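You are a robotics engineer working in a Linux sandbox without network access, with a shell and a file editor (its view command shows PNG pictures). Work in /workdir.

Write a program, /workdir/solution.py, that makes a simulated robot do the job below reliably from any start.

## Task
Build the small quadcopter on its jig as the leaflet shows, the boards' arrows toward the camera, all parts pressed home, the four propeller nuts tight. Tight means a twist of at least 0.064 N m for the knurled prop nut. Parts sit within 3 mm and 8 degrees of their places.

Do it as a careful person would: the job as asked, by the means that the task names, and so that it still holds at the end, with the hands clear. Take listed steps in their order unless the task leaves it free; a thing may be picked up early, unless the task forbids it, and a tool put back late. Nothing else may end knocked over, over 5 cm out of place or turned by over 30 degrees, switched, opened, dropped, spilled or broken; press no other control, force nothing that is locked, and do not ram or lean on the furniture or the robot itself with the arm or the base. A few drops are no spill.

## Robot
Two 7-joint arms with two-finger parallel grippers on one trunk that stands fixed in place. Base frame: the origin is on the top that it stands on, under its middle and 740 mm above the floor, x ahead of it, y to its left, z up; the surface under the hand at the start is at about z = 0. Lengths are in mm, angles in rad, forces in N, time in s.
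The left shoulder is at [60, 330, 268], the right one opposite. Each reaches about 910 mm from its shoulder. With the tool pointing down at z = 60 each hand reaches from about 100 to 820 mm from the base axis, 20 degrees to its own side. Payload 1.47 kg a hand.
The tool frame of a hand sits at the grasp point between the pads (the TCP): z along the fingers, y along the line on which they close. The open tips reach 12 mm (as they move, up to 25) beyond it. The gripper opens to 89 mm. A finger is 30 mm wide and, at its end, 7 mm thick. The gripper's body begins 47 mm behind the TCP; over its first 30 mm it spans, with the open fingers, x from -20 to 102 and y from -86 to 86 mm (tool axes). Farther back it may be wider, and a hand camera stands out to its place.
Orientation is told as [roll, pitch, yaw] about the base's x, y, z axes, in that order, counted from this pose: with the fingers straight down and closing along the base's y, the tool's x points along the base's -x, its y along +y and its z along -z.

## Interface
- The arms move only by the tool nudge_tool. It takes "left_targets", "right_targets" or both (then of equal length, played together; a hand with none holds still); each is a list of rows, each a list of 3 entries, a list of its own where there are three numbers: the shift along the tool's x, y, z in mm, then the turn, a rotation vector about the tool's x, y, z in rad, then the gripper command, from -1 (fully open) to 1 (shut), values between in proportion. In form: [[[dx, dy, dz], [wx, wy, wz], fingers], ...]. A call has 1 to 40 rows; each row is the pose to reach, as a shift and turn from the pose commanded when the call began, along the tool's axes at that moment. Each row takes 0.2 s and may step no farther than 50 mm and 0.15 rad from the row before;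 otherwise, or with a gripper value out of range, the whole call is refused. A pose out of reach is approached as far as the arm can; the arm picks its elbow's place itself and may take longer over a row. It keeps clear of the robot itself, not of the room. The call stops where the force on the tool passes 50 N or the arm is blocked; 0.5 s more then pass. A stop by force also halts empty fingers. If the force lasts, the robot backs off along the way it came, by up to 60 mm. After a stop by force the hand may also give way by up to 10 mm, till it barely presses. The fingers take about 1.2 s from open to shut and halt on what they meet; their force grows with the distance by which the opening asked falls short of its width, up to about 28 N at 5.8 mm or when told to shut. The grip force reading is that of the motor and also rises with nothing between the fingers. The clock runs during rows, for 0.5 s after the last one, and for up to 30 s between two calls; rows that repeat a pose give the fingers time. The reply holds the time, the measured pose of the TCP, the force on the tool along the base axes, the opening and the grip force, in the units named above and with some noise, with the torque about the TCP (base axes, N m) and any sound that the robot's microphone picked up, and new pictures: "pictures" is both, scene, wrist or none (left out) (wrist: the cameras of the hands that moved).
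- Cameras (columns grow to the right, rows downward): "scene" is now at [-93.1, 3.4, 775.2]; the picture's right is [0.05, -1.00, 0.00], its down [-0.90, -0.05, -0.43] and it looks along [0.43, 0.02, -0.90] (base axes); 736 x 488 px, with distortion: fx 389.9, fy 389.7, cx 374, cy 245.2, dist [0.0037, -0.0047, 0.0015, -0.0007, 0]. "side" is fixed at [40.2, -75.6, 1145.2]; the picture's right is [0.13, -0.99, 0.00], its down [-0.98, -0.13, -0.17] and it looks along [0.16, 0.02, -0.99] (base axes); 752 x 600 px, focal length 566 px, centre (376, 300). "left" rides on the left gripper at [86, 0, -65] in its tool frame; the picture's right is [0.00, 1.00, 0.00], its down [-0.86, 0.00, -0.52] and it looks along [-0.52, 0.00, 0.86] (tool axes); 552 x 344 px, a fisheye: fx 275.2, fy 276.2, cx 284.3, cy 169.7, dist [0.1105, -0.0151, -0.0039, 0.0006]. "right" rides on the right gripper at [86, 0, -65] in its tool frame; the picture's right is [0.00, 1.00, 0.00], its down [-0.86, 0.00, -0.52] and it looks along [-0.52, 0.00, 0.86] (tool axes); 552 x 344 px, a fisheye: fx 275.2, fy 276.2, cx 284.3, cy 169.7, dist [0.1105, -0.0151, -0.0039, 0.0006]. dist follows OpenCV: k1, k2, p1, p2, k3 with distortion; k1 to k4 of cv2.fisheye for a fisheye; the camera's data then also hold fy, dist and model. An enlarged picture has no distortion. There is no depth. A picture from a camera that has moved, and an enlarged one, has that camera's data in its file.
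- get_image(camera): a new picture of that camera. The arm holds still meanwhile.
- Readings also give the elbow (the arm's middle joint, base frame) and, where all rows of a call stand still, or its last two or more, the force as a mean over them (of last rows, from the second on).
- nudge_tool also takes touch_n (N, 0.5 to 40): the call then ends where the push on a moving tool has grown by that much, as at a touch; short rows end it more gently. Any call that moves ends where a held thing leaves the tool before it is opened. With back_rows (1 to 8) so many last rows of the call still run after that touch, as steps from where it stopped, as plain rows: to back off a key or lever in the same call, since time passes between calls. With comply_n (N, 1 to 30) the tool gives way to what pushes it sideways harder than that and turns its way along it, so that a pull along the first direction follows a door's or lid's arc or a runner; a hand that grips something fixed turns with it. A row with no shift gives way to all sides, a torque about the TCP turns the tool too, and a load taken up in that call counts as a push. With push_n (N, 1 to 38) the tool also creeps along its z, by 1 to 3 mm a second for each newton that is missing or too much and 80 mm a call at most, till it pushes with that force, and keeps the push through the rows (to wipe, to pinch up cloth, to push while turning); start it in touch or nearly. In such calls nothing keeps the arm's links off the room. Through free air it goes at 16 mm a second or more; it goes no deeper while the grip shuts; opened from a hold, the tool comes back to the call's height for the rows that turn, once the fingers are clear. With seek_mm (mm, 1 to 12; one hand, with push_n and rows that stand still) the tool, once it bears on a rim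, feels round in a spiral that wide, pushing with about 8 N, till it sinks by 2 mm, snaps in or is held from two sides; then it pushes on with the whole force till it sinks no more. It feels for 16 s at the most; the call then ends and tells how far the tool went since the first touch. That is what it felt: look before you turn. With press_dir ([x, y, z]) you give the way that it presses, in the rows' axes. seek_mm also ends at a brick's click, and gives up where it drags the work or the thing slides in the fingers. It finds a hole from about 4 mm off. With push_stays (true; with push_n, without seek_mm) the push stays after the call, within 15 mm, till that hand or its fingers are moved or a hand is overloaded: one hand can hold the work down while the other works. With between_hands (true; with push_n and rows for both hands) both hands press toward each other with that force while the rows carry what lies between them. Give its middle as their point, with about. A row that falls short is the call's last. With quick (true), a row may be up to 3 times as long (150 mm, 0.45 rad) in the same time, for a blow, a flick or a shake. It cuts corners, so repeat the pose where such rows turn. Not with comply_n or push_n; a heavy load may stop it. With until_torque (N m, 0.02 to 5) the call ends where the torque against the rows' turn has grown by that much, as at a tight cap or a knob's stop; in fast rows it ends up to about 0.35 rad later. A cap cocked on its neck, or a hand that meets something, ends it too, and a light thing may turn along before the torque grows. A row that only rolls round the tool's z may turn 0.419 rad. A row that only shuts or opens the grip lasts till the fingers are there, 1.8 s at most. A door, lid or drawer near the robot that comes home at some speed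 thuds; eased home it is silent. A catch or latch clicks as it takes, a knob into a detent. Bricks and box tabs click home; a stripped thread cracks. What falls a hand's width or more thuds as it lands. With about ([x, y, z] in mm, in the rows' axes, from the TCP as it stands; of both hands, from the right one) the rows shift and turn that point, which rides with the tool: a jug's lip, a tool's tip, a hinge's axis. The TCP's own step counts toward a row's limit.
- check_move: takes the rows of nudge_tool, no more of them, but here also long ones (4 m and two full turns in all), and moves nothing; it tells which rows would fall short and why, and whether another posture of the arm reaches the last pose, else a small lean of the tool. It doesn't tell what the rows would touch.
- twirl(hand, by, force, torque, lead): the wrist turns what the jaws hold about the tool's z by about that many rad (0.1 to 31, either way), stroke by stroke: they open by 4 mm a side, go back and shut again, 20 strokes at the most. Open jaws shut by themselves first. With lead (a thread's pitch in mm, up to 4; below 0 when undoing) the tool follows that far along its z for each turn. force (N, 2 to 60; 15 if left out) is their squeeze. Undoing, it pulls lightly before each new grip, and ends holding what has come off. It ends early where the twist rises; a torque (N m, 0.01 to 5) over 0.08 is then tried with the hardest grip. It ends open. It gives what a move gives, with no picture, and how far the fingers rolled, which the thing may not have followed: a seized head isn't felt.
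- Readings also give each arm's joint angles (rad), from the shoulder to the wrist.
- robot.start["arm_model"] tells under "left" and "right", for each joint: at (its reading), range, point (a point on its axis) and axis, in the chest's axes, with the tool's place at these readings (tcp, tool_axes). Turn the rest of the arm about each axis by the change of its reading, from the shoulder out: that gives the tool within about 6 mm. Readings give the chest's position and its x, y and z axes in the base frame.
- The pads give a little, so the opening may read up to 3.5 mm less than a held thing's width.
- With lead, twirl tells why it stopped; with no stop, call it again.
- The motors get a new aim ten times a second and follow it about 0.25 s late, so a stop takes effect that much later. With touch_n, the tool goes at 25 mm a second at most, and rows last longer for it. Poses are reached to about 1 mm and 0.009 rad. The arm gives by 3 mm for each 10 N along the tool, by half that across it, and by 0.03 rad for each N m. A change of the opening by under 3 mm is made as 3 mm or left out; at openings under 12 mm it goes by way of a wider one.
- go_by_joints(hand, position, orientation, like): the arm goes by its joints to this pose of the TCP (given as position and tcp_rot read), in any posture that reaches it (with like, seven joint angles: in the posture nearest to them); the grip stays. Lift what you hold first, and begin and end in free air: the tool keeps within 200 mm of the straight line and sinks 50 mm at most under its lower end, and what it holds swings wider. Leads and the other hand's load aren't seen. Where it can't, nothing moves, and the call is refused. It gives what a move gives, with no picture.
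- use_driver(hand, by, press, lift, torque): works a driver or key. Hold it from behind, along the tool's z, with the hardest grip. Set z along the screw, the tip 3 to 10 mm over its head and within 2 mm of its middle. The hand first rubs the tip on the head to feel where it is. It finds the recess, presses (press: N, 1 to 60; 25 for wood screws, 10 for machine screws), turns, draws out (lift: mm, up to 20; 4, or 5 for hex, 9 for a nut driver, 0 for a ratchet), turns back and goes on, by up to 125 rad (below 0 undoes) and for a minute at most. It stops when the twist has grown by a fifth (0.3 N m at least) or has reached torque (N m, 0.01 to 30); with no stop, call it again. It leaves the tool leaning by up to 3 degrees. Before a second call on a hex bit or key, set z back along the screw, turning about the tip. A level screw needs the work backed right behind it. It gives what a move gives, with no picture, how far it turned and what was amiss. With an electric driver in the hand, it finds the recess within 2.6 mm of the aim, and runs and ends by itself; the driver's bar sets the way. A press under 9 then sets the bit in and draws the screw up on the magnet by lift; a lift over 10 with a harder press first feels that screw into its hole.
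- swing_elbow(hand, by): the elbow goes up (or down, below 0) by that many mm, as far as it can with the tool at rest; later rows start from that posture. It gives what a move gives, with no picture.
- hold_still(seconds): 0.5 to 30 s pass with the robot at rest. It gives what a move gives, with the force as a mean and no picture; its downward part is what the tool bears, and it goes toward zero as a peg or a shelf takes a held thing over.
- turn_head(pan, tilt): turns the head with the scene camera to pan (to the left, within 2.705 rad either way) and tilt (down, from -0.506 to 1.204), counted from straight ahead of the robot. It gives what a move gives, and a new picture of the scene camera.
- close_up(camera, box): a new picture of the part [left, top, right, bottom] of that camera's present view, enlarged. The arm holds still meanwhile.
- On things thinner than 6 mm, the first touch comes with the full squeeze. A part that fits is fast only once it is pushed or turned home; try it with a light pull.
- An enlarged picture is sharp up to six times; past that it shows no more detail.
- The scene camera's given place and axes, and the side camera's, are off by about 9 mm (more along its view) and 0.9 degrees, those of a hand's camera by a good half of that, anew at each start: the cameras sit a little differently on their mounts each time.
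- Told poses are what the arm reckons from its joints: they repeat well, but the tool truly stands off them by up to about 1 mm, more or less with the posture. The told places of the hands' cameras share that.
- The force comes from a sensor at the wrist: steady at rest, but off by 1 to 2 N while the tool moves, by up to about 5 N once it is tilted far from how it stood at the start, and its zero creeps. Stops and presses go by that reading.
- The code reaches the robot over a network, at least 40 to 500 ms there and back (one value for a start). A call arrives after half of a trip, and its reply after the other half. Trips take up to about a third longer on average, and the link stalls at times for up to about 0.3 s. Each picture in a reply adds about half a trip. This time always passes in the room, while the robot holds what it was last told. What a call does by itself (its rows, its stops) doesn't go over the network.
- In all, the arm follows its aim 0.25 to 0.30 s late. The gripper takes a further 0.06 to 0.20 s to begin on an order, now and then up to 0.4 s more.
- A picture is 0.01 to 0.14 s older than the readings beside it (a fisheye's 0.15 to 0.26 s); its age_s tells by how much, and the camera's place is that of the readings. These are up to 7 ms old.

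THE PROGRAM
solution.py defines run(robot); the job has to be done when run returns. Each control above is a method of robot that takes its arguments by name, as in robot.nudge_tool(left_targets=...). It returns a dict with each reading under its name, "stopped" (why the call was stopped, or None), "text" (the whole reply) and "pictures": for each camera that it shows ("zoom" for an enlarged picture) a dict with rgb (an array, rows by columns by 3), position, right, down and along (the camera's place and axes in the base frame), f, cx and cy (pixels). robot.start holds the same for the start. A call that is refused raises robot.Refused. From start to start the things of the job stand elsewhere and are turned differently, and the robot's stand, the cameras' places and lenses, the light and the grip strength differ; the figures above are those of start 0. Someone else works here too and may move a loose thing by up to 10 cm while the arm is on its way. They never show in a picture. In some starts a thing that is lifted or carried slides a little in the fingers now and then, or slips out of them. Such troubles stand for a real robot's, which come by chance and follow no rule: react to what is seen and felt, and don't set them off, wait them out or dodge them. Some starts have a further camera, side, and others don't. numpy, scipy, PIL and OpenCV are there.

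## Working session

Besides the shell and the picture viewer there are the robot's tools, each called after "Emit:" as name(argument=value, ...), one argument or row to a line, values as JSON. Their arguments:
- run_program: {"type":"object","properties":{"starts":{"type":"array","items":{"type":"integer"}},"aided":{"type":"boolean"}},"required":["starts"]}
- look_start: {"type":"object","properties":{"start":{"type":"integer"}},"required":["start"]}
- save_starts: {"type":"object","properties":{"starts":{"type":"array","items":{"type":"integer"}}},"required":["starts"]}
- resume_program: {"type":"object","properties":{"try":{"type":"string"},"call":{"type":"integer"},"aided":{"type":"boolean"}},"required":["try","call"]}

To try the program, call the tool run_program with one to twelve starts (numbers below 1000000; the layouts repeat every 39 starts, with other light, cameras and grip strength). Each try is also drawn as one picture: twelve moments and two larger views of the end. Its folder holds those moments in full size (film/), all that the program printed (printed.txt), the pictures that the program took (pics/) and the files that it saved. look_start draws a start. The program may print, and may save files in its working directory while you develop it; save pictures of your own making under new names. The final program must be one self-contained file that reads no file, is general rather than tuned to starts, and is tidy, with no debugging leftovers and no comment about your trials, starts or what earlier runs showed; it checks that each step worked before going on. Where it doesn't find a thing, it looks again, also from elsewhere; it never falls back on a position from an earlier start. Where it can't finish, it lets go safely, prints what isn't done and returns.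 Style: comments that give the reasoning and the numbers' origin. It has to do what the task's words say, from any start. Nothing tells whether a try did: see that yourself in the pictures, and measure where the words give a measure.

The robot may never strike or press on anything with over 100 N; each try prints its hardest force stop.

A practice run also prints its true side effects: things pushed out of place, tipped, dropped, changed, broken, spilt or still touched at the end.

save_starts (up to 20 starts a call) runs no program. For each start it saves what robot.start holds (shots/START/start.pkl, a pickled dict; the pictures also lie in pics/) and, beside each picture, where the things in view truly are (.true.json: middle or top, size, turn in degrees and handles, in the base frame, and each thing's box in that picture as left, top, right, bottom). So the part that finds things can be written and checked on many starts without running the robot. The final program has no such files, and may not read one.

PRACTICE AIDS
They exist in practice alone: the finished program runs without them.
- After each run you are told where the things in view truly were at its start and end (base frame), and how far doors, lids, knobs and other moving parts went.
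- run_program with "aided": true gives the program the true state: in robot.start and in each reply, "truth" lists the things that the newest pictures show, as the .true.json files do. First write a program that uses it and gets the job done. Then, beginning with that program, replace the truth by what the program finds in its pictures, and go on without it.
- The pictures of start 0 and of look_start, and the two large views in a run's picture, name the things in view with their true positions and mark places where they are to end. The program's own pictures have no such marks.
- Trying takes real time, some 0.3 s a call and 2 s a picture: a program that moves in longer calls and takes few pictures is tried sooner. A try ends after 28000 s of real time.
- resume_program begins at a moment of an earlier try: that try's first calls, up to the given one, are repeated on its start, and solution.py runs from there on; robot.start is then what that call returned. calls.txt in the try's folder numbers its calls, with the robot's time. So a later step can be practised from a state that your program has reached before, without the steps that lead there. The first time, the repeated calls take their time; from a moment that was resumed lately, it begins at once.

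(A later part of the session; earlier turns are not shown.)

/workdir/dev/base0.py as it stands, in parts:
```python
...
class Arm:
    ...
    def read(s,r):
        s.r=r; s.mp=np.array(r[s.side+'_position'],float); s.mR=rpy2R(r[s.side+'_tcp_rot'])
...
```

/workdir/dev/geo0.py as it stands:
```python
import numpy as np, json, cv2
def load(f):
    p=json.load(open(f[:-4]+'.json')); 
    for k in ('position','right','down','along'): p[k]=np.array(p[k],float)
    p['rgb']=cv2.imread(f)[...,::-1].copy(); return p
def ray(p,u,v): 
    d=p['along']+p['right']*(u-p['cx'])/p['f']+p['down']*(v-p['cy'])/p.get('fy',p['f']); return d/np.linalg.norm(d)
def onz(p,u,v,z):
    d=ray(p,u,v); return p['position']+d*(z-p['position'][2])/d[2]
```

View /workdir/v/a.png

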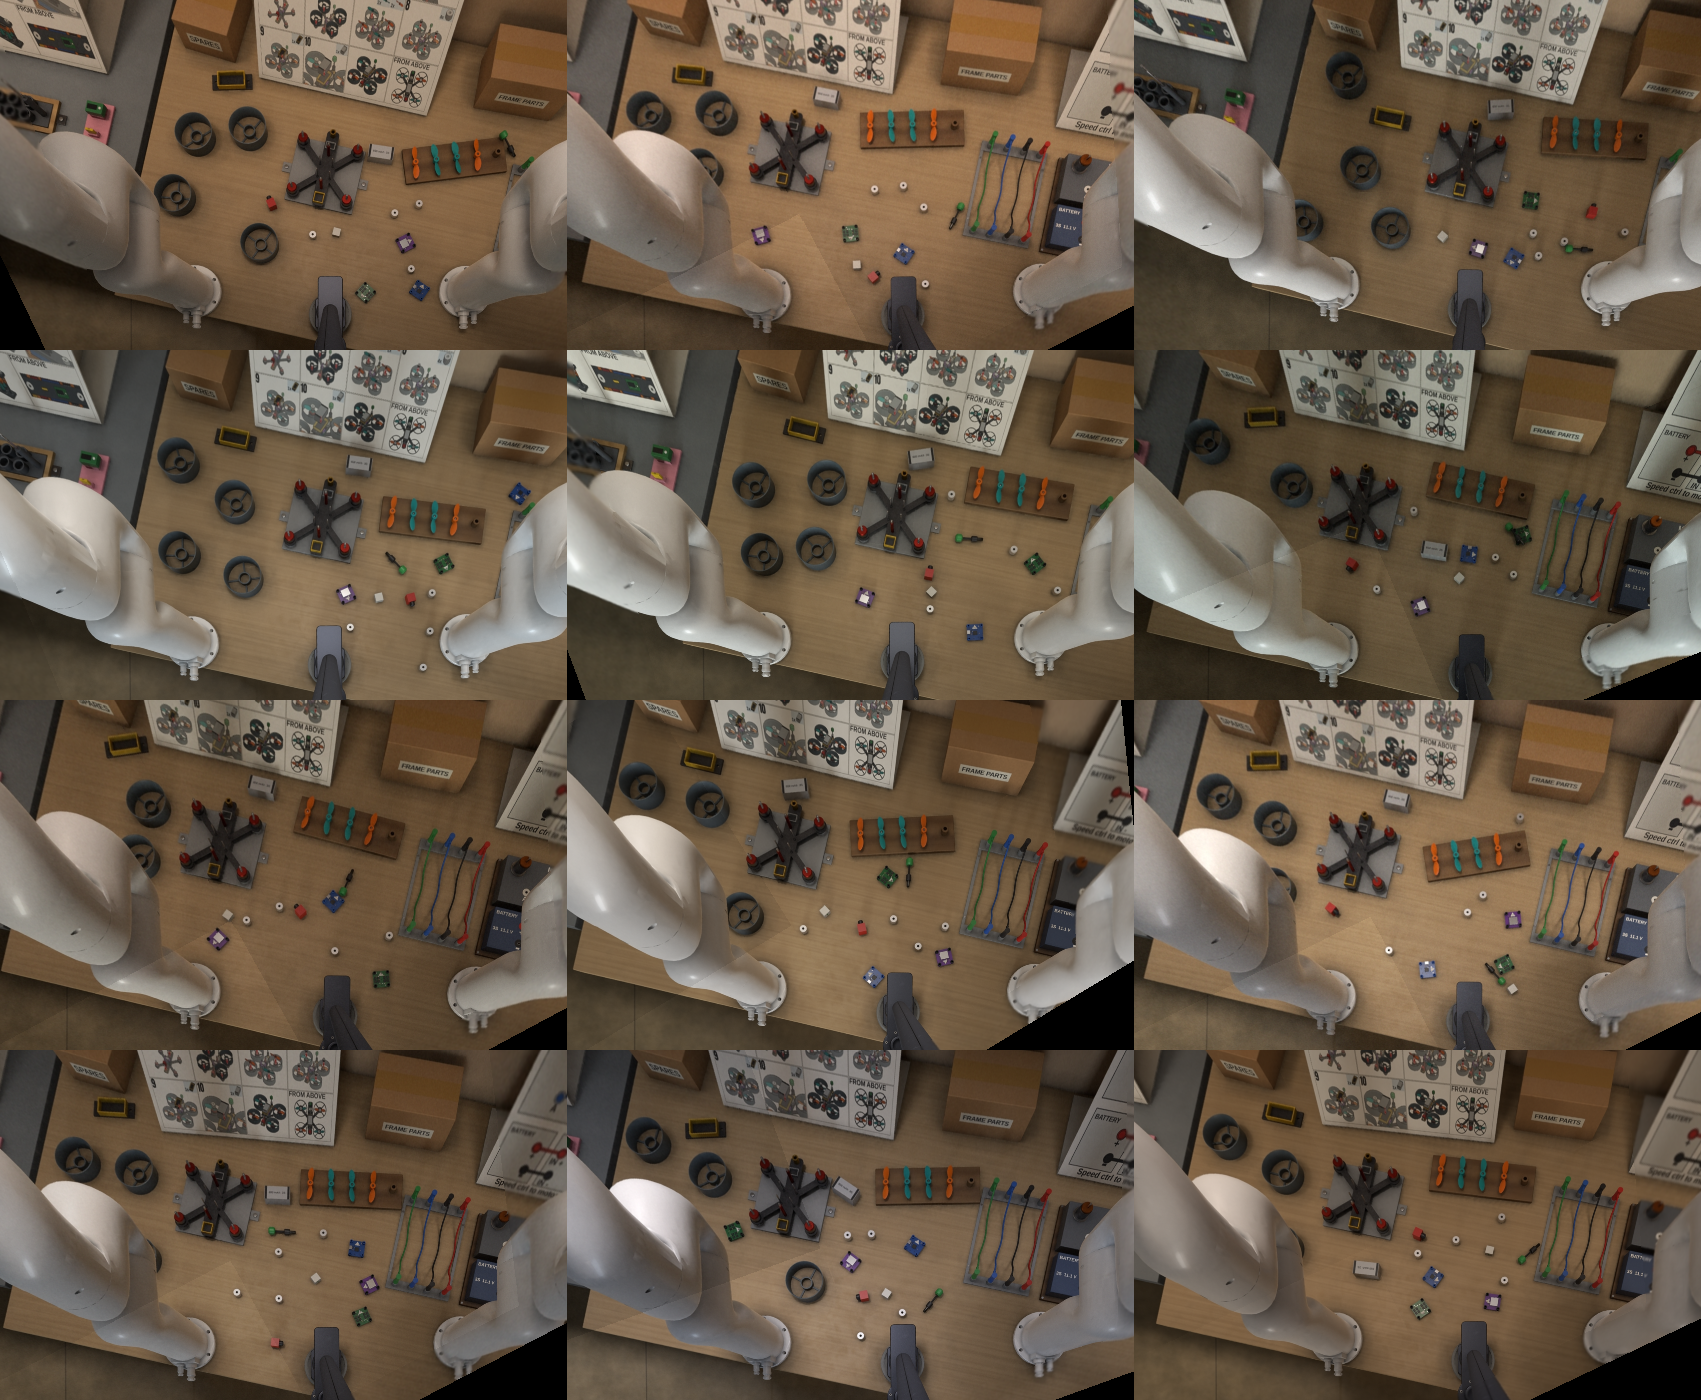

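```bash
cd /workdir
cat > dev/ba0.py <<'E'
import sys,pickle; sys.path.insert(0,'dev')
from geo0 import *
from scipy.spatial.transform import Rotation as Rot
from scipy.optimize import least_squares
np.set_printoptions(precision=2,suppress=True)
LOG=pickle.load(open('runs/006_start0/log.pkl','rb'))
names=dict(mx=58,my=65,mz=50,sx=42,sx2=-42,sz=60,p=15.25,pz=50,pz0=18,yx=65,yl=11,yw=11,yz=24,gx=-57,gl=8,gw=11,gz=24,ax=-85,az=30,rz=33)
def pts(d):
    o={}
    for a,n in((1,'F'),(-1,'B')):
        for b,m in((1,'L'),(-1,'R')):
            o['m'+n+m]=(a*d['mx'],b*d['my'],d['mz']); o['p'+n+m]=(a*d['p'],b*d['p'],d['pz']); o['q'+n+m]=(a*d['p'],b*d['p'],d['pz0'])
            o['y'+n+m]=(d['yx']+a*d['yl'],b*d['yw'],d['yz']); o['g'+n+m]=(d['gx']+a*d['gl'],b*d['gw'],d['gz']); o['r'+n+m]=(a*d['mx'],b*d['my'],d['rz'])
    o['sF']=(d['sx'],0,d['sz']); o['sB']=(d['sx2'],0,d['sz']); o['a']=(d['ax'],0,d['az']); return o
# front is toward robot; frame-left = robot's right = picture left in view 0
O={0:((0,0),dict(mFL=(181,39),mBL=(100,407),mBR=(503,497),sF=(374,140),sB=(317,398),pFL=(306,212),pFR=(399,233),pBL=(285,305),pBR=(378,326),qFL=(302,220),qFR=(382,239),qBL=(284,300),qBR=(364,319),yFL=(350,54),yFR=(414,67),yBR=(398,131),yBL=(335,119),gFL=(274,401),gFR=(334,412),gBR=(325,458),gBL=(265,446),a=(282,512))),
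1:((552,0),dict(mFL=(716,86),mBL=(673,417),mBR=(1017,474),sF=(936,220),sB=(864,426),pFL=(859,266),pFR=(952,284),pBL=(838,343),pBR=(923,358),yFL=(917,44),yFR=(995,60),yBR=(970,139),yBL=(897,123),a=(832,457),rFL=(724,69),rBL=(682,383),rBR=(1005,438))),
5:((1104,552),dict(mBL=(1203,796),mBR=(1251,1015),mFR=(1549,1019),sB=(1290,956),sF=(1536,960),pBL=(1368,905),pFL=(1464,905),pBR=(1366,953),pFR=(1452,954),yBL=(1568,852),yFL=(1637,851),yFR=(1618,891),yBR=(1555,892),gBL=(1213,844),gFL=(1264,845),gFR=(1267,881),gBR=(1221,880),a=(1157,876),qBL=(1369,830),qFL=(1458,832),rBL=(1211,745))),
3:((0,552),dict(mBL=(171,671),mBR=(85,998),sB=(175,899),pBL=(266,863),pBR=(238,932),yBL=(433,884),yFL=(492,899),yFR=(469,941),yBR=(413,926),a=(53,806),qBL=(267,815),qFL=(345,839),qBR=(243,880),qFR=(316,900)))}
def res(x):
    d=dict(zip(names,x[9:])); P=pts(d); out=[]
    for i,(off,ob) in O.items():
        _,tp,tR,p=LOG[i]; Rc=tR@Rot.from_rotvec(x[3:6]).as_matrix()@tR.T@np.c_[p['right'],p['down'],p['along']]; c=p['position']+tR@x[:3]
        for k,uv in ob.items():
            W=Rot.from_euler('z',x[8]).apply(P[k])+[x[6],x[7],0]; v=Rc.T@(W-c)
            out+=[p['cx']+p['f']*v[0]/v[2]-uv[0]+off[0],p['cy']+p['f']*v[1]/v[2]-uv[1]+off[1]]
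    return np.r_[out,x[:3]/5,x[3:6]/.01]
r=least_squares(res,np.r_[np.zeros(6),345,15,np.pi-.22,list(names.values())],loss='soft_l1')
print(r.x[:3],r.x[3:6]*57.3,r.x[6:8],r.x[8]*57.3,np.std(r.fun)); print({k:round(float(v),1) for k,v in zip(names,r.x[9:])})
E
python3 dev/ba0.py
```

```text
[-4.32 -2.96  7.15] [0.16 0.28 0.44] [344.68  14.5 ] 167.18881782269193 1.017235020021415
{'mx': 59.0, 'my': 64.7, 'mz': 53.6, 'sx': 39.1, 'sx2': -39.4, 'sz': 63.3, 'p': 15.0, 'pz': 53.0, 'pz0': 23.2, 'yx': 64.8, 'yl': 11.9, 'yw': 11.4, 'yz': 27.9, 'gx': -58.8, 'gl': 8.4, 'gw': 10.7, 'gz': 27.4, 'ax': -86.7, 'az': 33.4, 'rz': 35.4}
```

```bash
cd /workdir; mkdir -p src; cat > src/10_geometry.py <<'E'
import itertools

import cv2
import numpy as np
from scipy import ndimage
from scipy.optimize import least_squares
from scipy.spatial.transform import Rotation

# ---------------------------------------------------------------------------------------------
# Poses: 4x4 matrices, lengths in mm.
# ---------------------------------------------------------------------------------------------

FINGERS_DOWN = np.diag([-1.0, 1.0, -1.0, 1.0])      # the tool's axes at roll = pitch = yaw = 0


def shift(x=0.0, y=0.0, z=0.0):
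    pose = np.eye(4)
    pose[:3, 3] = x, y, z
    return pose


def turn(x=0.0, y=0.0, z=0.0):
    """The pose turned by this rotation vector."""
    pose = np.eye(4)
    pose[:3, :3] = cv2.Rodrigues(np.array([x, y, z], float))[0]
    return pose


def inverse(pose):
    back = np.eye(4)
    back[:3, :3] = pose[:3, :3].T
    back[:3, 3] = -pose[:3, :3].T @ pose[:3, 3]
    return back


def carry(pose, points):
    return np.asarray(points, float) @ pose[:3, :3].T + pose[:3, 3]


def as_pose(step):
    """Six numbers (shift, rotation vector) as a pose."""
    return shift(*step[:3]) @ turn(*step[3:])


def as_step(pose):
    return np.r_[pose[:3, 3], Rotation.from_matrix(pose[:3, :3]).as_rotvec()]


def heading(pose):
    return np.arctan2(pose[1, 0], pose[0, 0])


def lean(pose):
    """Angle between the pose's z axis and the vertical."""
    return np.arccos(np.clip(pose[2, 2], -1.0, 1.0))


def wrap(angle, period=2 * np.pi):
    return (angle + period / 2) % period - period / 2


def unit(vectors):
    return vectors / np.maximum(np.linalg.norm(vectors, axis=-1, keepdims=True), 1e-9)


E
cat > src/20_shapes.py <<'E'
# ---------------------------------------------------------------------------------------------
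# Shapes: every thing is a few boxes and cylinders. They give the edges to look for in a picture,
# tell which edges are hidden, and serve for the clearance checks.
# ---------------------------------------------------------------------------------------------

class Solid:
    """A box or cylinder, maybe with a bore, along the z of its own pose.

    edges names those that show in pictures: t(op), b(ottom), s(ides), h (the bore's upper rim).
    """

    def __init__(self, is_round, pose, half, bore, edges):
        self.is_round, self.pose, self.edges = is_round, pose, edges
        self.half = np.array(half, float)
        self.bore = None if bore is None else np.array(bore, float)
        self.back = inverse(pose)

    def moved(self, pose):
        return Solid(self.is_round, pose @ self.pose, self.half, self.bore, self.edges)

    def _rim(self, half, z, pitch):
        if self.is_round:
            count = max(8, int(2 * np.pi * half[0] / pitch))
            angle = np.arange(count) * 2 * np.pi / count
            c, s = np.cos(angle), np.sin(angle)
            return [(np.c_[half[0] * c, half[0] * s, np.full(count, z)], np.c_[-s, c, 0 * c])]
        corners = [(half[0] * a, half[1] * b, z) for a, b in ((1, 1), (-1, 1), (-1, -1), (1, -1))]
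        return [self._line(corners[i - 1], corners[i], pitch) for i in range(4)]

    @staticmethod
    def _line(start, end, pitch):
        along = np.subtract(end, start)
        count = max(1, int(np.linalg.norm(along) / pitch - 0.37))
        share = (np.arange(count)[:, None] + 1.0) / (count + 1)
        return start + share * along, np.tile(unit(along), (count, 1))

    def outline(self, eye, pitch):
        """Points on the edges, and the edges' directions, as seen from eye."""
        x, y, z = self.half
        curves = []
        if "t" in self.edges:
            curves += self._rim(self.half, z, pitch)
        if "b" in self.edges:
            curves += self._rim(self.half, -z, pitch)
        if "h" in self.edges:
            curves += self._rim(self.bore, z, pitch)
        if "s" in self.edges:
            feet = [(x, y), (-x, y), (-x, -y), (x, -y)]
            if self.is_round:
                ex, ey, _ = carry(self.back, eye)
                spread = np.arccos(min(1.0, x / max(np.hypot(ex, ey), 1e-6)))
                feet = [(x * np.cos(a), x * np.sin(a))
                        for a in np.arctan2(ey, ex) + np.array([spread, -spread])]
            curves += [self._line((a, b, -z), (a, b, z), pitch) for a, b in feet]
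        return [(carry(self.pose, p), t @ self.pose[:3, :3].T) for p, t in curves]

    def _crossing(self, half, start, ray):
        """Where rays enter and leave the endless prism of this cross-section."""
        if self.is_round:
            a = (ray[:, :2] ** 2).sum(1) + 1e-12
            b = (ray[:, :2] * start[:, :2]).sum(1)
            root = b * b - a * ((start[:, :2] ** 2).sum(1) - half[0] ** 2)
            gap = np.sqrt(np.abs(root)) * np.sign(root)
            return (-b - gap) / a, (-b + gap) / a
        ends = (np.array([-1, 1])[:, None, None] * half[:2] - start[:, :2]) / ray[:, :2]
        return ends.min(0).max(1), ends.max(0).min(1)

    def hides(self, points, eye):
        """Which points the solid hides from eye; it is shrunk a little to spare its own edges."""
        start = carry(self.back, points)
        ray = carry(self.back, eye) - start + 1e-9
        near, far = self._crossing(self.half - 0.05, start, ray)
        ends = (np.array([[-1], [1]]) * (self.half[2] - 0.05) - start[:, 2]) / ray[:, 2]
        near = np.maximum(np.maximum(near, ends.min(0)), 0.0)
        far = np.minimum(np.minimum(far, ends.max(0)), 1.0)
        hit = near < far
        if self.bore is not None:
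            enter, leave = self._crossing(self.bore + 0.05, start, ray)
            hit &= (enter > near) | (leave < far)
        return hit

    def distance(self, points):
        """How far points lie outside the solid (below 0: inside)."""
        p = np.abs(carry(self.back, points))
        if self.is_round:
            radial = np.hypot(p[:, 0], p[:, 1])
            out = np.c_[radial - self.half[0], p[:, 2] - self.half[2]]
            if self.bore is not None:
                out[:, 0] = np.maximum(out[:, 0], self.bore[0] - radial)
        else:
            out = p - self.half
        return np.linalg.norm(np.maximum(out, 0), axis=1) + np.minimum(out.max(1), 0)


def box(length, width, low, high, at=(0, 0), wall=None, edges="tbs"):
    half = np.array([length / 2, width / 2, (high - low) / 2])
    bore = None if wall is None else half - wall
    return Solid(False, shift(*at, (low + high) / 2), half, bore, edges)


def cylinder(diameter, low, high, at=(0, 0), bore=None, edges="tbs"):
    half = diameter / 2, diameter / 2, (high - low) / 2
    return Solid(True, shift(*at, (low + high) / 2), half, bore and [bore / 2] * 3, edges)


def placed(shape, pose):
    return [solid.moved(pose) for solid in shape]


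def visible_edges(shape, eye, pitch, screens=()):
    """Edge points and directions of a shape that eye sees; screens are other solids in the way."""
    curves = [curve for solid in shape for curve in solid.outline(eye, pitch)]
    points, tangents = (np.vstack(column) for column in zip(*curves))
    seen = np.ones(len(points), bool)
    for solid in list(shape) + list(screens):
        seen &= ~solid.hides(points, eye)
    return points, tangents, seen


E
cat > src/30_vision.py <<'E'
# ---------------------------------------------------------------------------------------------
# Measuring: a shape is laid over the edges of enlarged pictures.
# ---------------------------------------------------------------------------------------------

class View:
    """An enlarged (so undistorted) picture. correction moves the told camera to where it is."""

    def __init__(self, picture, correction=np.eye(4), screens=()):
        told = shift(*picture["position"])
        axes = np.column_stack([picture["right"], picture["down"], picture["along"]])
        told[:3, :3] = Rotation.from_matrix(axes).as_matrix()
        self.pose = correction @ told
        self.eye = self.pose[:3, 3]
        self.f = picture["f"]
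        self.centre = np.array([picture["cx"], picture["cy"]]) - 0.5
        self.rgb = np.asarray(picture["rgb"], np.float32)
        self.size = np.array(self.rgb.shape[1::-1])
        self.smooth = cv2.GaussianBlur(self.rgb, (0, 0), 0.8)
        self.screens = list(screens)
        self._fields = {}

    def project(self, points):
        p = (np.asarray(points, float) - self.eye) @ self.pose[:3, :3]
        return self.centre + self.f * p[..., :2] / np.maximum(p[..., 2:], 1.0)

    def on_level(self, pixels, z):
        """The points at height z that show at these pixels."""
        flat = (np.asarray(pixels, float) - self.centre) / self.f
        rays = np.concatenate([flat, np.ones(flat.shape[:-1] + (1,))], -1) @ self.pose[:3, :3].T
        return self.eye + rays * (z - self.eye[2]) / rays[..., 2:]

    def scale(self, point):
        """Pixels for a millimetre at that point."""
        return self.f / np.linalg.norm(point - self.eye)

    def shows(self, pixels, margin=0):
        return np.all((pixels >= margin) & (pixels <= self.size - 1 - margin), axis=-1)

    def sample(self, pixels):
        where = np.asarray(pixels, np.float32)
        grid = where.reshape(-1, where.shape[-2] if where.ndim > 2 else 1, 2)
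        colours = cv2.remap(self.smooth, grid, None, cv2.INTER_LINEAR,
                            borderMode=cv2.BORDER_REPLICATE)
        return colours.reshape(where.shape[:-1] + (3,))

    def edge_field(self, shrink):
        """The edges' directions as doubled angles (complex, length up to 1) in a shrunk picture.

        Contrast counts relative to brightness, so that an edge in shadow weighs as much.
        """
        if shrink not in self._fields:
            soft = np.log(cv2.GaussianBlur(self.rgb, (0, 0), 0.4 + 0.45 * shrink) + 20)
            soft = soft[::shrink, ::shrink]
            gx, gy = (cv2.Sobel(soft, cv2.CV_32F, a, 1 - a, scale=1 / 8) for a in (1, 0))
            weight = 1 / ((gx * gx + gy * gy).sum(2) + 0.05 ** 2)
            self._fields[shrink] = ((gx + 1j * gy) ** 2).sum(2) * weight
        return self._fields[shrink]

    def edges_of(self, shape, pose, pitch):
        """The shape's visible edge points (its own frame), their pixels and normals."""
        back = inverse(pose)
        points, tangents, seen = visible_edges(shape, carry(back, self.eye), pitch,
                                               placed(self.screens, back))
        pixels = self.project(carry(pose, points))
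        run = self.project(carry(pose, points + 0.05 * tangents)) - pixels
        # An edge that points at the camera has no direction in the picture.
        seen &= np.linalg.norm(run, axis=1) > 0.015 * self.scale(pose[:3, 3])
        seen &= self.shows(pixels, 4)
        return points[seen], pixels[seen], unit(run[seen])[:, ::-1] * [1, -1]

    def nearest_edges(self, pixels, normals, reach):
        """For each pixel, how far along its normal the likeliest edge lies (nan: none)."""
        offsets = np.arange(-int(reach) - 2, int(reach) + 3)
        line = pixels[:, None] + offsets[:, None] * normals[:, None]
        aside = normals[:, None, ::-1] * [1, -1]
        profile = sum(self.sample(line + k * aside) for k in (-2, -1, 0, 1, 2)) / 5
        slope = np.linalg.norm(profile[:, 2:] - profile[:, :-2], axis=2) / 2
        before, here, after = slope[:, :-2], slope[:, 1:-1], slope[:, 2:]
        contrast = here / (profile[:, 2:-2].mean(2) + 20)
        peak = (here > before) & (here >= after) & (contrast > 0.02)
        where = offsets[2:-2] + 0.5 * (after - before) / np.maximum(2 * here - before - after, 1e-6)
        merit = peak * contrast / (contrast + 0.05) * np.exp(-2 * (np.clip(where / reach, -3, 3)) ** 2)
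        rows, best = np.arange(len(pixels)), merit.argmax(1)
        return np.where(merit[rows, best] > 0, where[rows, best], np.nan)


def search(view, shape, poses, reach, grain=0.5):
    """Slides each pose over its level by up to reach mm; gives (score, pose), the best first."""
    scale = view.scale(poses[0][:3, 3])
    shrink = max(1, int(round(scale * grain)))
    span = int(reach * scale / shrink) + 1
    field = np.pad(view.edge_field(shrink), span + 1)
    found = []
    for pose in poses:
        _, pixels, normals = view.edges_of(shape, pose, 4 * grain)
        if len(pixels) < 10:
            continue
        total = np.zeros((2 * span + 1,) * 2, np.complex64)
        wanted = ((normals[:, 0] - 1j * normals[:, 1]) ** 2).astype(np.complex64)
        for (u, v), direction in zip(np.rint(pixels / shrink).astype(int) + 1, wanted):
            total += field[v:v + 2 * span + 1, u:u + 2 * span + 1] * direction
        v, u = np.unravel_index(total.real.argmax(), total.shape)
        middle = carry(pose, np.mean([solid.pose[:3, 3] for solid in shape], 0))
        moved = view.on_level(view.project(middle) + shrink * (np.array([u, v]) - span), middle[2])
        found.append((total.real[v, u] / len(pixels), shift(*(moved - middle)) @ pose))
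    return sorted(found, key=lambda entry: -entry[0])


class Fit:
    """A measured pose. share: how much of the outline lies on edges; info: inverse covariance."""

    def __init__(self, pose, share, info):
        self.pose, self.share, self.info = pose, share, info


def refine(views, shape, pose, slack, axes=None, reaches=(1.6, 1.0, 0.6, 0.4, 0.4), pitch=1.0):
    """Fits the pose to the edges of the views.

    slack: how far it may lie from the given pose, as three shifts and three turns along axes
    (by default the base's axes at the shape's origin). reaches: how far, in mm, edges are
    looked for in each round.
    """
    axes = shift(*pose[:3, 3]) if axes is None else axes
    local, slack = inverse(axes) @ pose, np.asarray(slack, float)
    step, share, info = np.zeros(6), 0.0, np.zeros((6, 6))
    probes = np.diag([0.02] * 3 + [0.0005] * 3)
    for reach in reaches:
        info, pull, hits, total = np.zeros((6, 6)), np.zeros(6), 0, 0
        for view in views:
            pose = axes @ as_pose(step) @ local
            points, pixels, normals = view.edges_of(shape, pose, pitch)
            if not len(points):
                continue
            scale = view.scale(carry(pose, points.mean(0)))
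            span = max(2.0, reach * scale)
            error = view.nearest_edges(pixels, normals, span)
            weight = np.nan_to_num(np.clip(1 - (error / span) ** 2, 0, 1) ** 2)
            hits += np.sum(np.abs(error) < max(1.0, 0.25 * scale))
            total += len(points)
            slopes = np.column_stack([
                ((view.project(carry(axes @ as_pose(step + probe) @ local, points)) - pixels)
                 * normals).sum(1) / probe.sum() for probe in probes])
            # Neighbouring points share their errors, so each counts as no better than 0.3 mm.
            weight /= max(1.0, 0.3 * scale) ** 2
            info += slopes.T @ (slopes * weight[:, None])
            pull += slopes.T @ (np.nan_to_num(error) * weight)
        share = hits / max(total, 20)
        step = step + np.linalg.solve(info + np.diag(slack ** -2.0), pull - step / slack ** 2)
    return Fit(axes @ as_pose(step) @ local, share, info)


E
cat > dev/dv.py <<'E'
import sys,glob,json,pickle,os
for f in sorted(glob.glob('/workdir/src/*.py')): exec(compile(open(f).read(),f,'exec'))
np.set_printoptions(precision=2,suppress=True,linewidth=160)
def loadpic(f):
    p=json.load(open(f[:-4]+'.json')); p['rgb']=cv2.imread(f)[...,::-1].copy(); return p
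def draw(view,items,up=1,crop=None,gain=1.0):
    im=cv2.resize(np.clip(view.rgb*gain,0,255).astype(np.uint8),None,fx=up,fy=up,interpolation=cv2.INTER_CUBIC)
    for shape,pose in items:
        _,px,_=view.edges_of(shape,pose,1.0)
        for u,v in (px+.5)*up-.5: cv2.circle(im,(int(u*16),int(v*16)),12,(0,255,255),-1,cv2.LINE_AA,4)
    return im
def save(ims,cols=3,name='/workdir/v/a.png'):
    h=max(i.shape[0] for i in ims); w=max(i.shape[1] for i in ims); o=[]
    for i in ims:
        c=np.zeros((h,w,3),np.uint8); c[:i.shape[0],:i.shape[1]]=i; o.append(c)
    while len(o)%cols: o.append(o[0]*0)
    cv2.imwrite(name,np.vstack([np.hstack(o[i:i+cols]) for i in range(0,len(o),cols)])[...,::-1])
def fitdims(build,dims,obs,free=None,rounds=(1.2,.8,.6,.4,.3,.3),slack=(5,5,5,.05,.05,.05),prior=1.0,verbose=True):
    """obs: list of [views, pose, (slack)]; joint fit of the dims and the poses."""
    dims=dict(dims); free=list(free or dims); d0=np.array([dims[k] for k in free]); n=len(free)
    steps=[np.zeros(6) for o in obs]; base=[o[1].copy() for o in obs]
    def P(i,s): return shift(*base[i][:3,3])@as_pose(s)@shift(*-base[i][:3,3])@base[i]
    def pts(sh,eye): 
        c=[c for s in sh for c in s.outline(eye,.7)]; return np.vstack([a for a,b in c])
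    for reach in rounds:
        H=np.zeros((n+6*len(obs),)*2); g=np.zeros(len(H)); sh=build(dims); errs=[]
        shs=[build({**dims,k:dims[k]+1e-4}) for k in free]
        for i,o in enumerate(obs):
            pose=P(i,steps[i])
            for v in o[0]:
                eye=carry(inverse(pose),v.eye); p,t,seen=visible_edges(sh,eye,.7,placed(v.screens,inverse(pose)))
                px=v.project(carry(pose,p)); run=v.project(carry(pose,p+.05*t))-px; sc=v.scale(pose[:3,3])
                seen&=v.shows(px,4)&(np.linalg.norm(run,axis=1)>.015*sc); nr=unit(run)[:,::-1]*[1,-1]
                span=max(2,reach*sc); e=v.nearest_edges(px[seen],nr[seen],span); w=np.nan_to_num(np.clip(1-(e/span)**2,0,1)**2); errs.append(e/sc)
                J=np.zeros((seen.sum(),len(H)))
                for k,s2 in enumerate(shs):
                    p2=pts(s2,eye)
                    if len(p2)==len(p): J[:,k]=(((v.project(carry(pose,p2))-px)*nr).sum(1)/1e-4)[seen]
                for k in range(6):
                    d=np.zeros(6); d[k]=1e-4; J[:,n+6*i+k]=(((v.project(carry(P(i,steps[i]+d),p))-px)*nr).sum(1)/1e-4)[seen]
                H+=J.T@(J*w[:,None]); g+=J.T@(np.nan_to_num(e)*w)
            sl=np.array(o[2] if len(o)>2 else slack,float); idx=n+6*i+np.arange(6); H[idx,idx]+=sl**-2; g[idx]-=steps[i]/sl**2
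        cur=np.array([dims[k] for k in free]); H[np.arange(n),np.arange(n)]+=prior**-2; g[:n]-=(cur-d0)/prior**2
        x=np.linalg.solve(H,g)
        for k,dx in zip(free,x): dims[k]+=dx
        for i in range(len(obs)): steps[i]+=x[n+6*i:n+6*i+6]
    sd=np.sqrt(np.diag(np.linalg.inv(H)))
    if verbose: print(' '.join(f'{k}={dims[k]:.2f}({s:.2f})' for k,s in zip(free,sd))); print('inl',[round(float(np.mean(np.abs(e)<.15)),2) for e in errs])
    return dims,[P(i,s) for i,s in enumerate(steps)]
E
cat > dev/fitframe.py <<'E'
exec(open('/workdir/dev/dv.py').read())
LOG=pickle.load(open('runs/006_start0/log.pkl','rb'))
def toolpose(p,R):
    T=shift(*p); T[:3,:3]=R; return T
def corr(T,m): return T@shift(86,0,-65)@as_pose(m)@shift(-86,0,65)@inverse(T)
m=np.r_[-4.32,-2.96,7.15,np.radians([.16,.28,.44])]
Ts=[toolpose(l[1],l[2]) for l in LOG]
V=[View(l[3],corr(T,m)) for l,T in zip(LOG,Ts)]
D=dict(mx=60,my=66,rd=23,rd2=20.5,rz=35.4,rz2=34.0,rz3=33,shd=5,mz=53.6,mt=2.8,p=15.25,pd=3,pz=53,pt=1.8,nd=5.6,nz=23.2,z0=21,sx=40,sd=7,sz=57,spd=5,spz=63.3,spt=3,yx=66,yl=24,yw=23.4,yz=28,ywall=1.4,gx=-60,gl=16.5,gw=22,gz=27.5,gwall=1.2,ax=-88,ad=13,az=32.5,ad2=12,az2=33.4,ah=9,bw=30,pad=30)
def build(d):
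    S=[]
    for a in (1,-1):
        for b in (1,-1):
            at=(a*d['mx'],b*d['my'])
            S+=[cylinder(d['rd'],d['z0']+3,d['rz2'],at,edges='ts'),cylinder(d['rd2'],d['rz2']-1,d['rz'],at,edges='t'),cylinder(d['shd'],d['rz'],d['mz']-1.5,at,edges='s'),cylinder(d['mt'],d['mz']-2,d['mz'],at,edges='t'),cylinder(d['pad'],d['z0']-3,d['z0'],at,edges='t')]
            at=(a*d['p'],b*d['p'])
            S+=[cylinder(d['nd'],d['z0'],d['nz'],at,edges='t'),cylinder(d['pd'],d['nz'],d['pz']-1.5,at,edges='s'),cylinder(d['pt'],d['pz']-2,d['pz'],at,edges='t')]
        at=(a*d['sx'],0)
        S+=[cylinder(d['sd'],d['z0'],d['sz'],at),cylinder(d['spd'],d['sz'],d['spz']-1.5,at,edges='s'),cylinder(d['spt'],d['spz']-2,d['spz'],at,edges='t')]
    S+=[box(d['yl'],d['yw'],d['z0'],d['yz'],(d['yx'],0),d['ywall'],'tbsh'),box(d['gl'],d['gw'],d['z0'],d['gz'],(d['gx'],0),d['gwall'],'tbsh')]
    S+=[cylinder(d['ad'],d['z0'],d['az'],(d['ax'],0),bore=8,edges='bs'),cylinder(d['ad2'],d['az']-1,d['az2'],(d['ax'],0),bore=d['ah'],edges='th')]
    return S
if __name__=='__main__':
    F=shift(344.68,14.5,-1.5)@turn(z=np.radians(167.19))
    idx=[0,1,2,3,5,6,7,8,9,10,11,12,13,14]
    obs=[]
    for i in idx:
        f=refine([V[i]],build(D),F,(3,3,3,.01,.01,.01),reaches=(3,2,1.5,1,.7)); obs.append([[V[i]],f.pose,(3,3,3,.01,.01,.01)])
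    free=[k for k in D if k not in('mx','bw','rz3','rz')]
    d,poses=fitdims(build,D,obs,free,rounds=(1.5,1.2,1,.8,.6,.4,.3,.3))
    for p in poses: print(as_step(inverse(F)@p)*[1,1,1,57,57,57])
    pickle.dump((d,idx,poses),open('dev/frame_fit.pkl','wb'))
    save([draw(V[idx[k]],[(build(d),poses[k])],gain=1.4) for k in (1,4,6,9,12,13)])
E
time python3 dev/fitframe.py
```

```text
my=65.96(0.01) rd=22.88(0.02) rd2=20.00(0.02) rz2=32.87(0.04) shd=4.97(0.03) mz=53.11(0.06) mt=3.23(0.06) p=15.20(0.01) pd=3.01(0.01) pz=51.37(0.06) pt=1.55(0.03) nd=6.02(0.02) nz=22.18(0.04) z0=19.64(0.03) sx=39.97(0.01) sd=7.51(0.01) sz=55.98(0.04) spd=4.98(0.03) spz=61.97(0.06) spt=3.05(0.03) yx=66.00(0.02) yl=23.76(0.02) yw=23.58(0.02) yz=26.84(0.04) ywall=1.04(0.01) gx=-60.00(0.01) gl=16.77(0.02) gw=21.92(0.02) gz=26.45(0.04) gwall=1.09(0.01) ax=-88.03(0.02) ad=13.48(0.03) az=32.50(1.00) ad2=12.22(0.04) az2=32.70(0.05) ah=8.56(0.05) pad=30.50(0.02)
inl [0.5, 0.33, 0.36, 0.52, 0.31, 0.85, 0.84, 0.68, 0.73, 0.83, 0.77, 0.68, 0.68, 0.52]
[-0.06 -0.33 -0.47  0.07 -0.11 -0.07]
[-1.3  -0.58  0.69 -0.1  -0.2  -0.05]
[-0.82 -2.48 -0.86 -0.57  0.31  0.05]
[ 0.92 -2.24 -0.26 -0.06 -0.08 -0.05]
[ 0.23 -3.45  0.13 -1.05 -0.05 -0.02]
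[ 0.08 -0.18 -0.86  0.65  0.07  0.02]
[ 0.18 -2.68 -0.62  0.08 -0.07  0.  ]
[-1.9  -1.13 -0.56 -0.08 -0.09 -0.03]
[ 0.33  0.29 -0.61  0.18 -0.13 -0.02]
[ 0.25 -2.74 -0.36 -0.23  0.01 -0.11]
[-1.18 -0.79  0.54  0.37 -0.51 -0.16]
[-0.    0.58 -3.39  1.07  0.56 -0.04]
[ 0.14 -3.12 -0.37  0.16 -0.28 -0.09]
[-1.88 -1.23 -0.73  0.56 -0.45  0.09]
real	0m26.267s
user	0m36.241s
sys	0m0.530s
```

View /workdir/v/a.png

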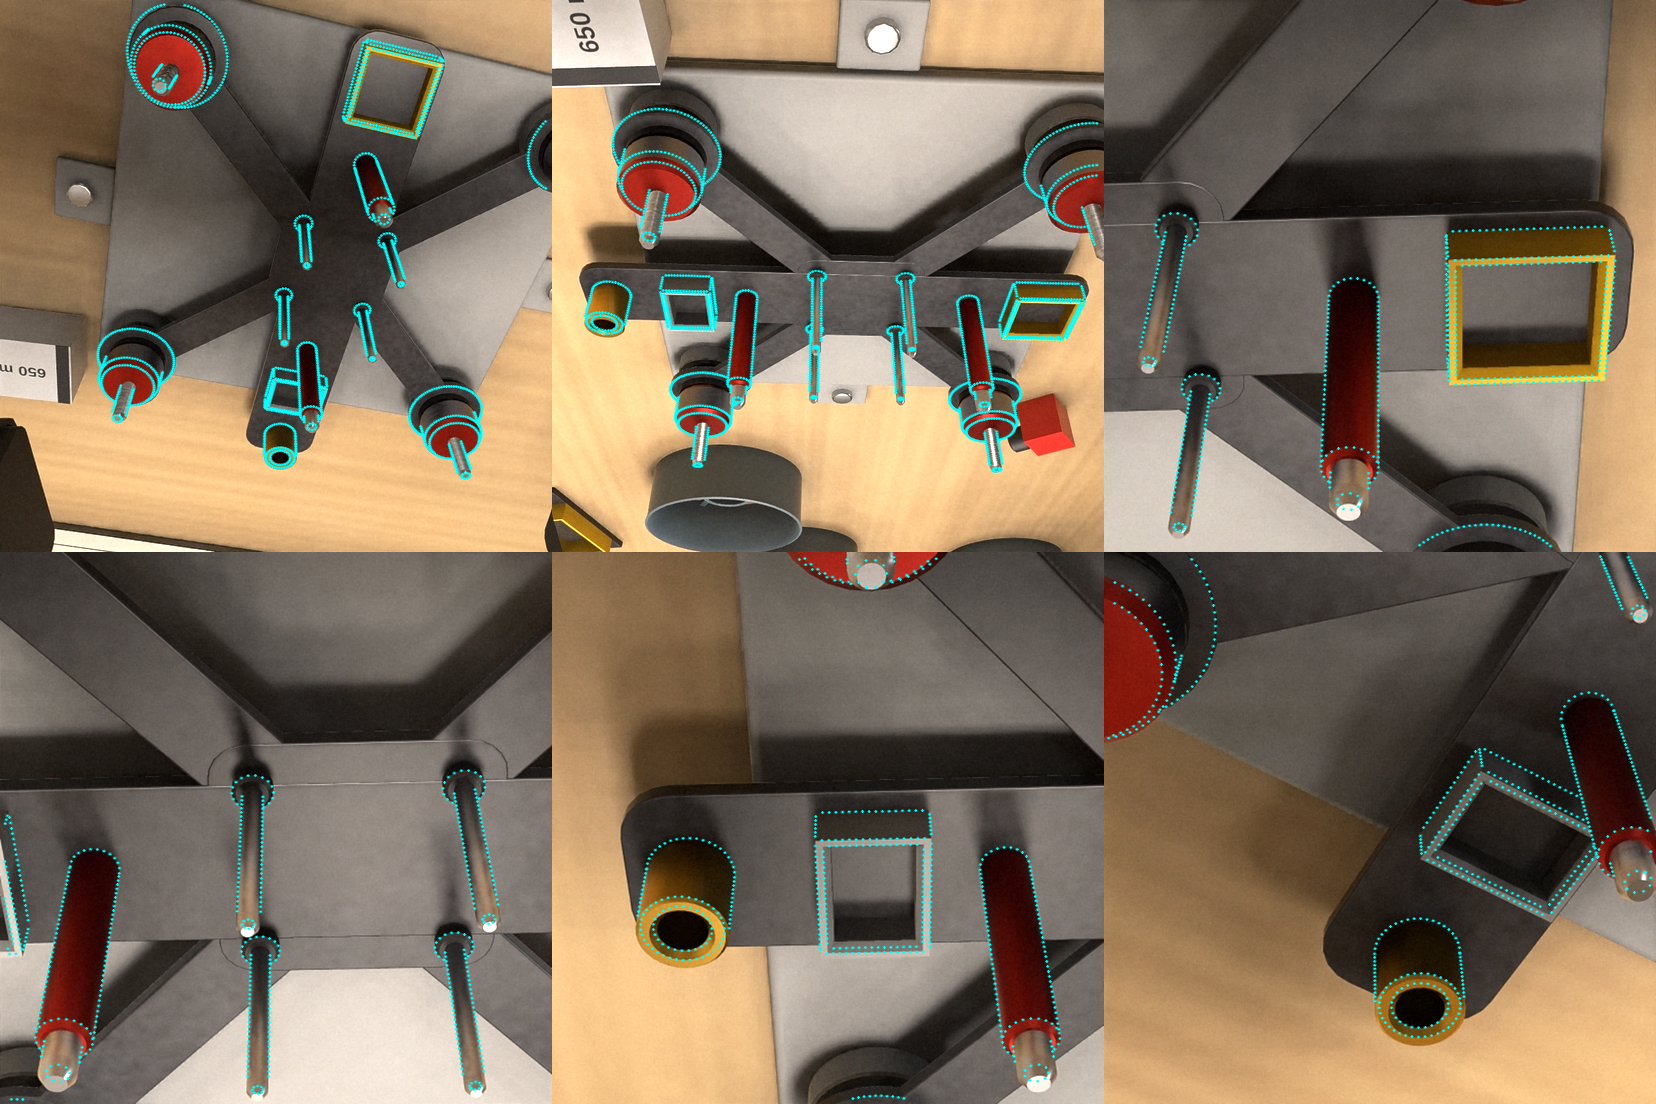

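```bash
cd /workdir; cat > dev/fitframe2.py <<'E'
exec(open('/workdir/dev/fitframe.py').read().split("if __name__")[0])
d,idx,poses=pickle.load(open('dev/frame_fit.pkl','rb'))
d.update(z0=20,rz=36,rz2=34.3,mz=54,pz=53,spz=64.5,sz=57,az=33.2,az2=34,ad2=12,ah=9,nz=22.5,yz=27,gz=27,pad=31,rd2=20.2)
free=[k for k in D if k not in('mx','bw','rz3','z0','az')]
obs=[[[V[i]],p,(3,3,3,.01,.01,.01)] for i,p in zip(idx,poses)]
d,poses=fitdims(build,d,obs,free,rounds=(.8,.7,.6,.5,.4,.3,.3,.3))
pickle.dump((d,idx,poses),open('dev/frame_fit2.pkl','wb'))
fits=[refine([V[i]],build(d),p,(3,3,3,.05,.05,.05),reaches=(.5,.4,.3)) for i,p in zip(idx,poses)]
# pose of frame relative to the told camera
rel=[inverse(corr(Ts[i],m))@f.pose for i,f in zip(idx,fits)]
def res(x):
    F=as_pose([x[6],x[7],x[8],0,0,x[9]]); out=[]
    for i,r,f in zip(idx,rel,fits):
        P=corr(Ts[i],x[:6])@r; e=np.r_[P[:3,3]-F[:3,3],as_step(P@inverse(F))[3:]]
        C=np.linalg.inv(f.info)+np.diag([.4,.4,.4,.002,.002,.002])**2
        out.append(np.linalg.solve(np.linalg.cholesky(C),e)); E.append(e)
    return np.concatenate(out)
E=[]
r=least_squares(res,np.r_[m,344,14,0,2.92]); E=[]; res(r.x)
print(r.x[:3],r.x[3:6]*57.3,r.x[6:9],r.x[9]*57.3, np.sqrt(np.diag(np.linalg.inv(r.jac.T@r.jac)))*[1,1,1,57,57,57,1,1,1,57]); np.save('dev/m_right0.npy',r.x)
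for e,f in zip(E,fits): print(e*[1,1,1,57,57,57],round(f.share,2),np.sqrt(np.diag(np.linalg.inv(f.info)))*[1,1,1,57,57,57])
save([draw(V[idx[k]],[(build(d),poses[k])],gain=1.4) for k in (6,9,12)])
E
time python3 dev/fitframe2.py
```

```text
my=66.00(0.01) rd=22.97(0.01) rd2=19.98(0.02) rz=36.12(0.03) rz2=34.38(0.03) shd=5.02(0.02) mz=54.06(0.05) mt=2.99(0.04) p=15.25(0.01) pd=3.02(0.01) pz=53.04(0.04) pt=1.59(0.02) nd=6.04(0.02) nz=22.46(0.03) sx=40.02(0.01) sd=7.53(0.01) sz=56.22(0.03) spd=4.99(0.03) spz=64.03(0.04) spt=3.01(0.03) yx=66.00(0.01) yl=23.66(0.02) yw=23.67(0.02) yz=27.08(0.02) ywall=1.08(0.01) gx=-60.01(0.01) gl=16.70(0.02) gw=22.66(0.02) gz=27.10(0.02) gwall=1.09(0.01) ax=-88.02(0.02) ad=13.52(0.03) ad2=12.66(0.02) az2=34.10(0.03) ah=9.45(0.03) pad=30.83(0.02)
inl [0.7, 0.64, 0.67, 0.7, 0.61, 0.94, 0.9, 0.91, 0.94, 0.89, 0.81, 0.95, 0.88, 0.87]
[-1.64 -3.43  3.17] [0.26 0.2  0.21] [344.75  14.44   1.59] 167.37768397765146 [0.23 0.29 0.41 0.04 0.04 0.11 0.2  0.19 0.41 0.11]
[-0.02  0.11 -0.    0.04  0.1  -0.01] 0.88 [0.02 0.02 0.04 0.04 0.04 0.01]
[-0.16  0.11  0.06  0.03  0.08 -0.01] 0.86 [0.03 0.02 0.05 0.03 0.03 0.01]
[-0.14  0.29  0.13  0.03  0.02  0.  ] 0.84 [0.02 0.03 0.04 0.03 0.03 0.01]
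[ 0.08  0.06  0.37  0.05  0.   -0.  ] 0.88 [0.02 0.04 0.04 0.03 0.03 0.01]
[ 0.08 -0.2   0.22  0.06 -0.   -0.  ] 0.84 [0.02 0.05 0.03 0.02 0.02 0.02]
[ 0.1   0.04 -0.12  0.07  0.01 -0.03] 0.98 [0.06 0.08 0.18 0.11 0.08 0.05]
[ 0.02 -0.12  0.08 -0.1   0.02  0.03] 0.96 [0.05 0.12 0.13 0.08 0.08 0.07]
[ 0.16 -0.11 -0.29 -0.06  0.   -0.02] 0.96 [0.09 0.08 0.14 0.09 0.11 0.04]
[-0.02 -0.19 -0.25 -0.03 -0.05  0.03] 0.99 [0.07 0.09 0.22 0.12 0.1  0.08]
[-0.09  0.03 -0.09  0.08 -0.06 -0.01] 0.96 [0.05 0.11 0.1  0.12 0.07 0.06]
[-0.16 -0.09 -0.14 -0.07  0.04 -0.04] 0.94 [0.18 0.1  0.24 0.12 0.11 0.05]
[-0.07 -0.01 -0.08  0.04  0.04  0.05] 0.97 [0.09 0.1  0.3  0.13 0.14 0.07]
[ 0.13  0.12  0.06  0.07 -0.    0.02] 0.95 [0.06 0.15 0.18 0.09 0.08 0.05]
[ 0.09 -0.02 -0.06 -0.01 -0.02 -0.  ] 0.95 [0.09 0.06 0.17 0.08 0.08 0.04]
real	0m24.658s
user	0m35.439s
sys	0m0.323s
```

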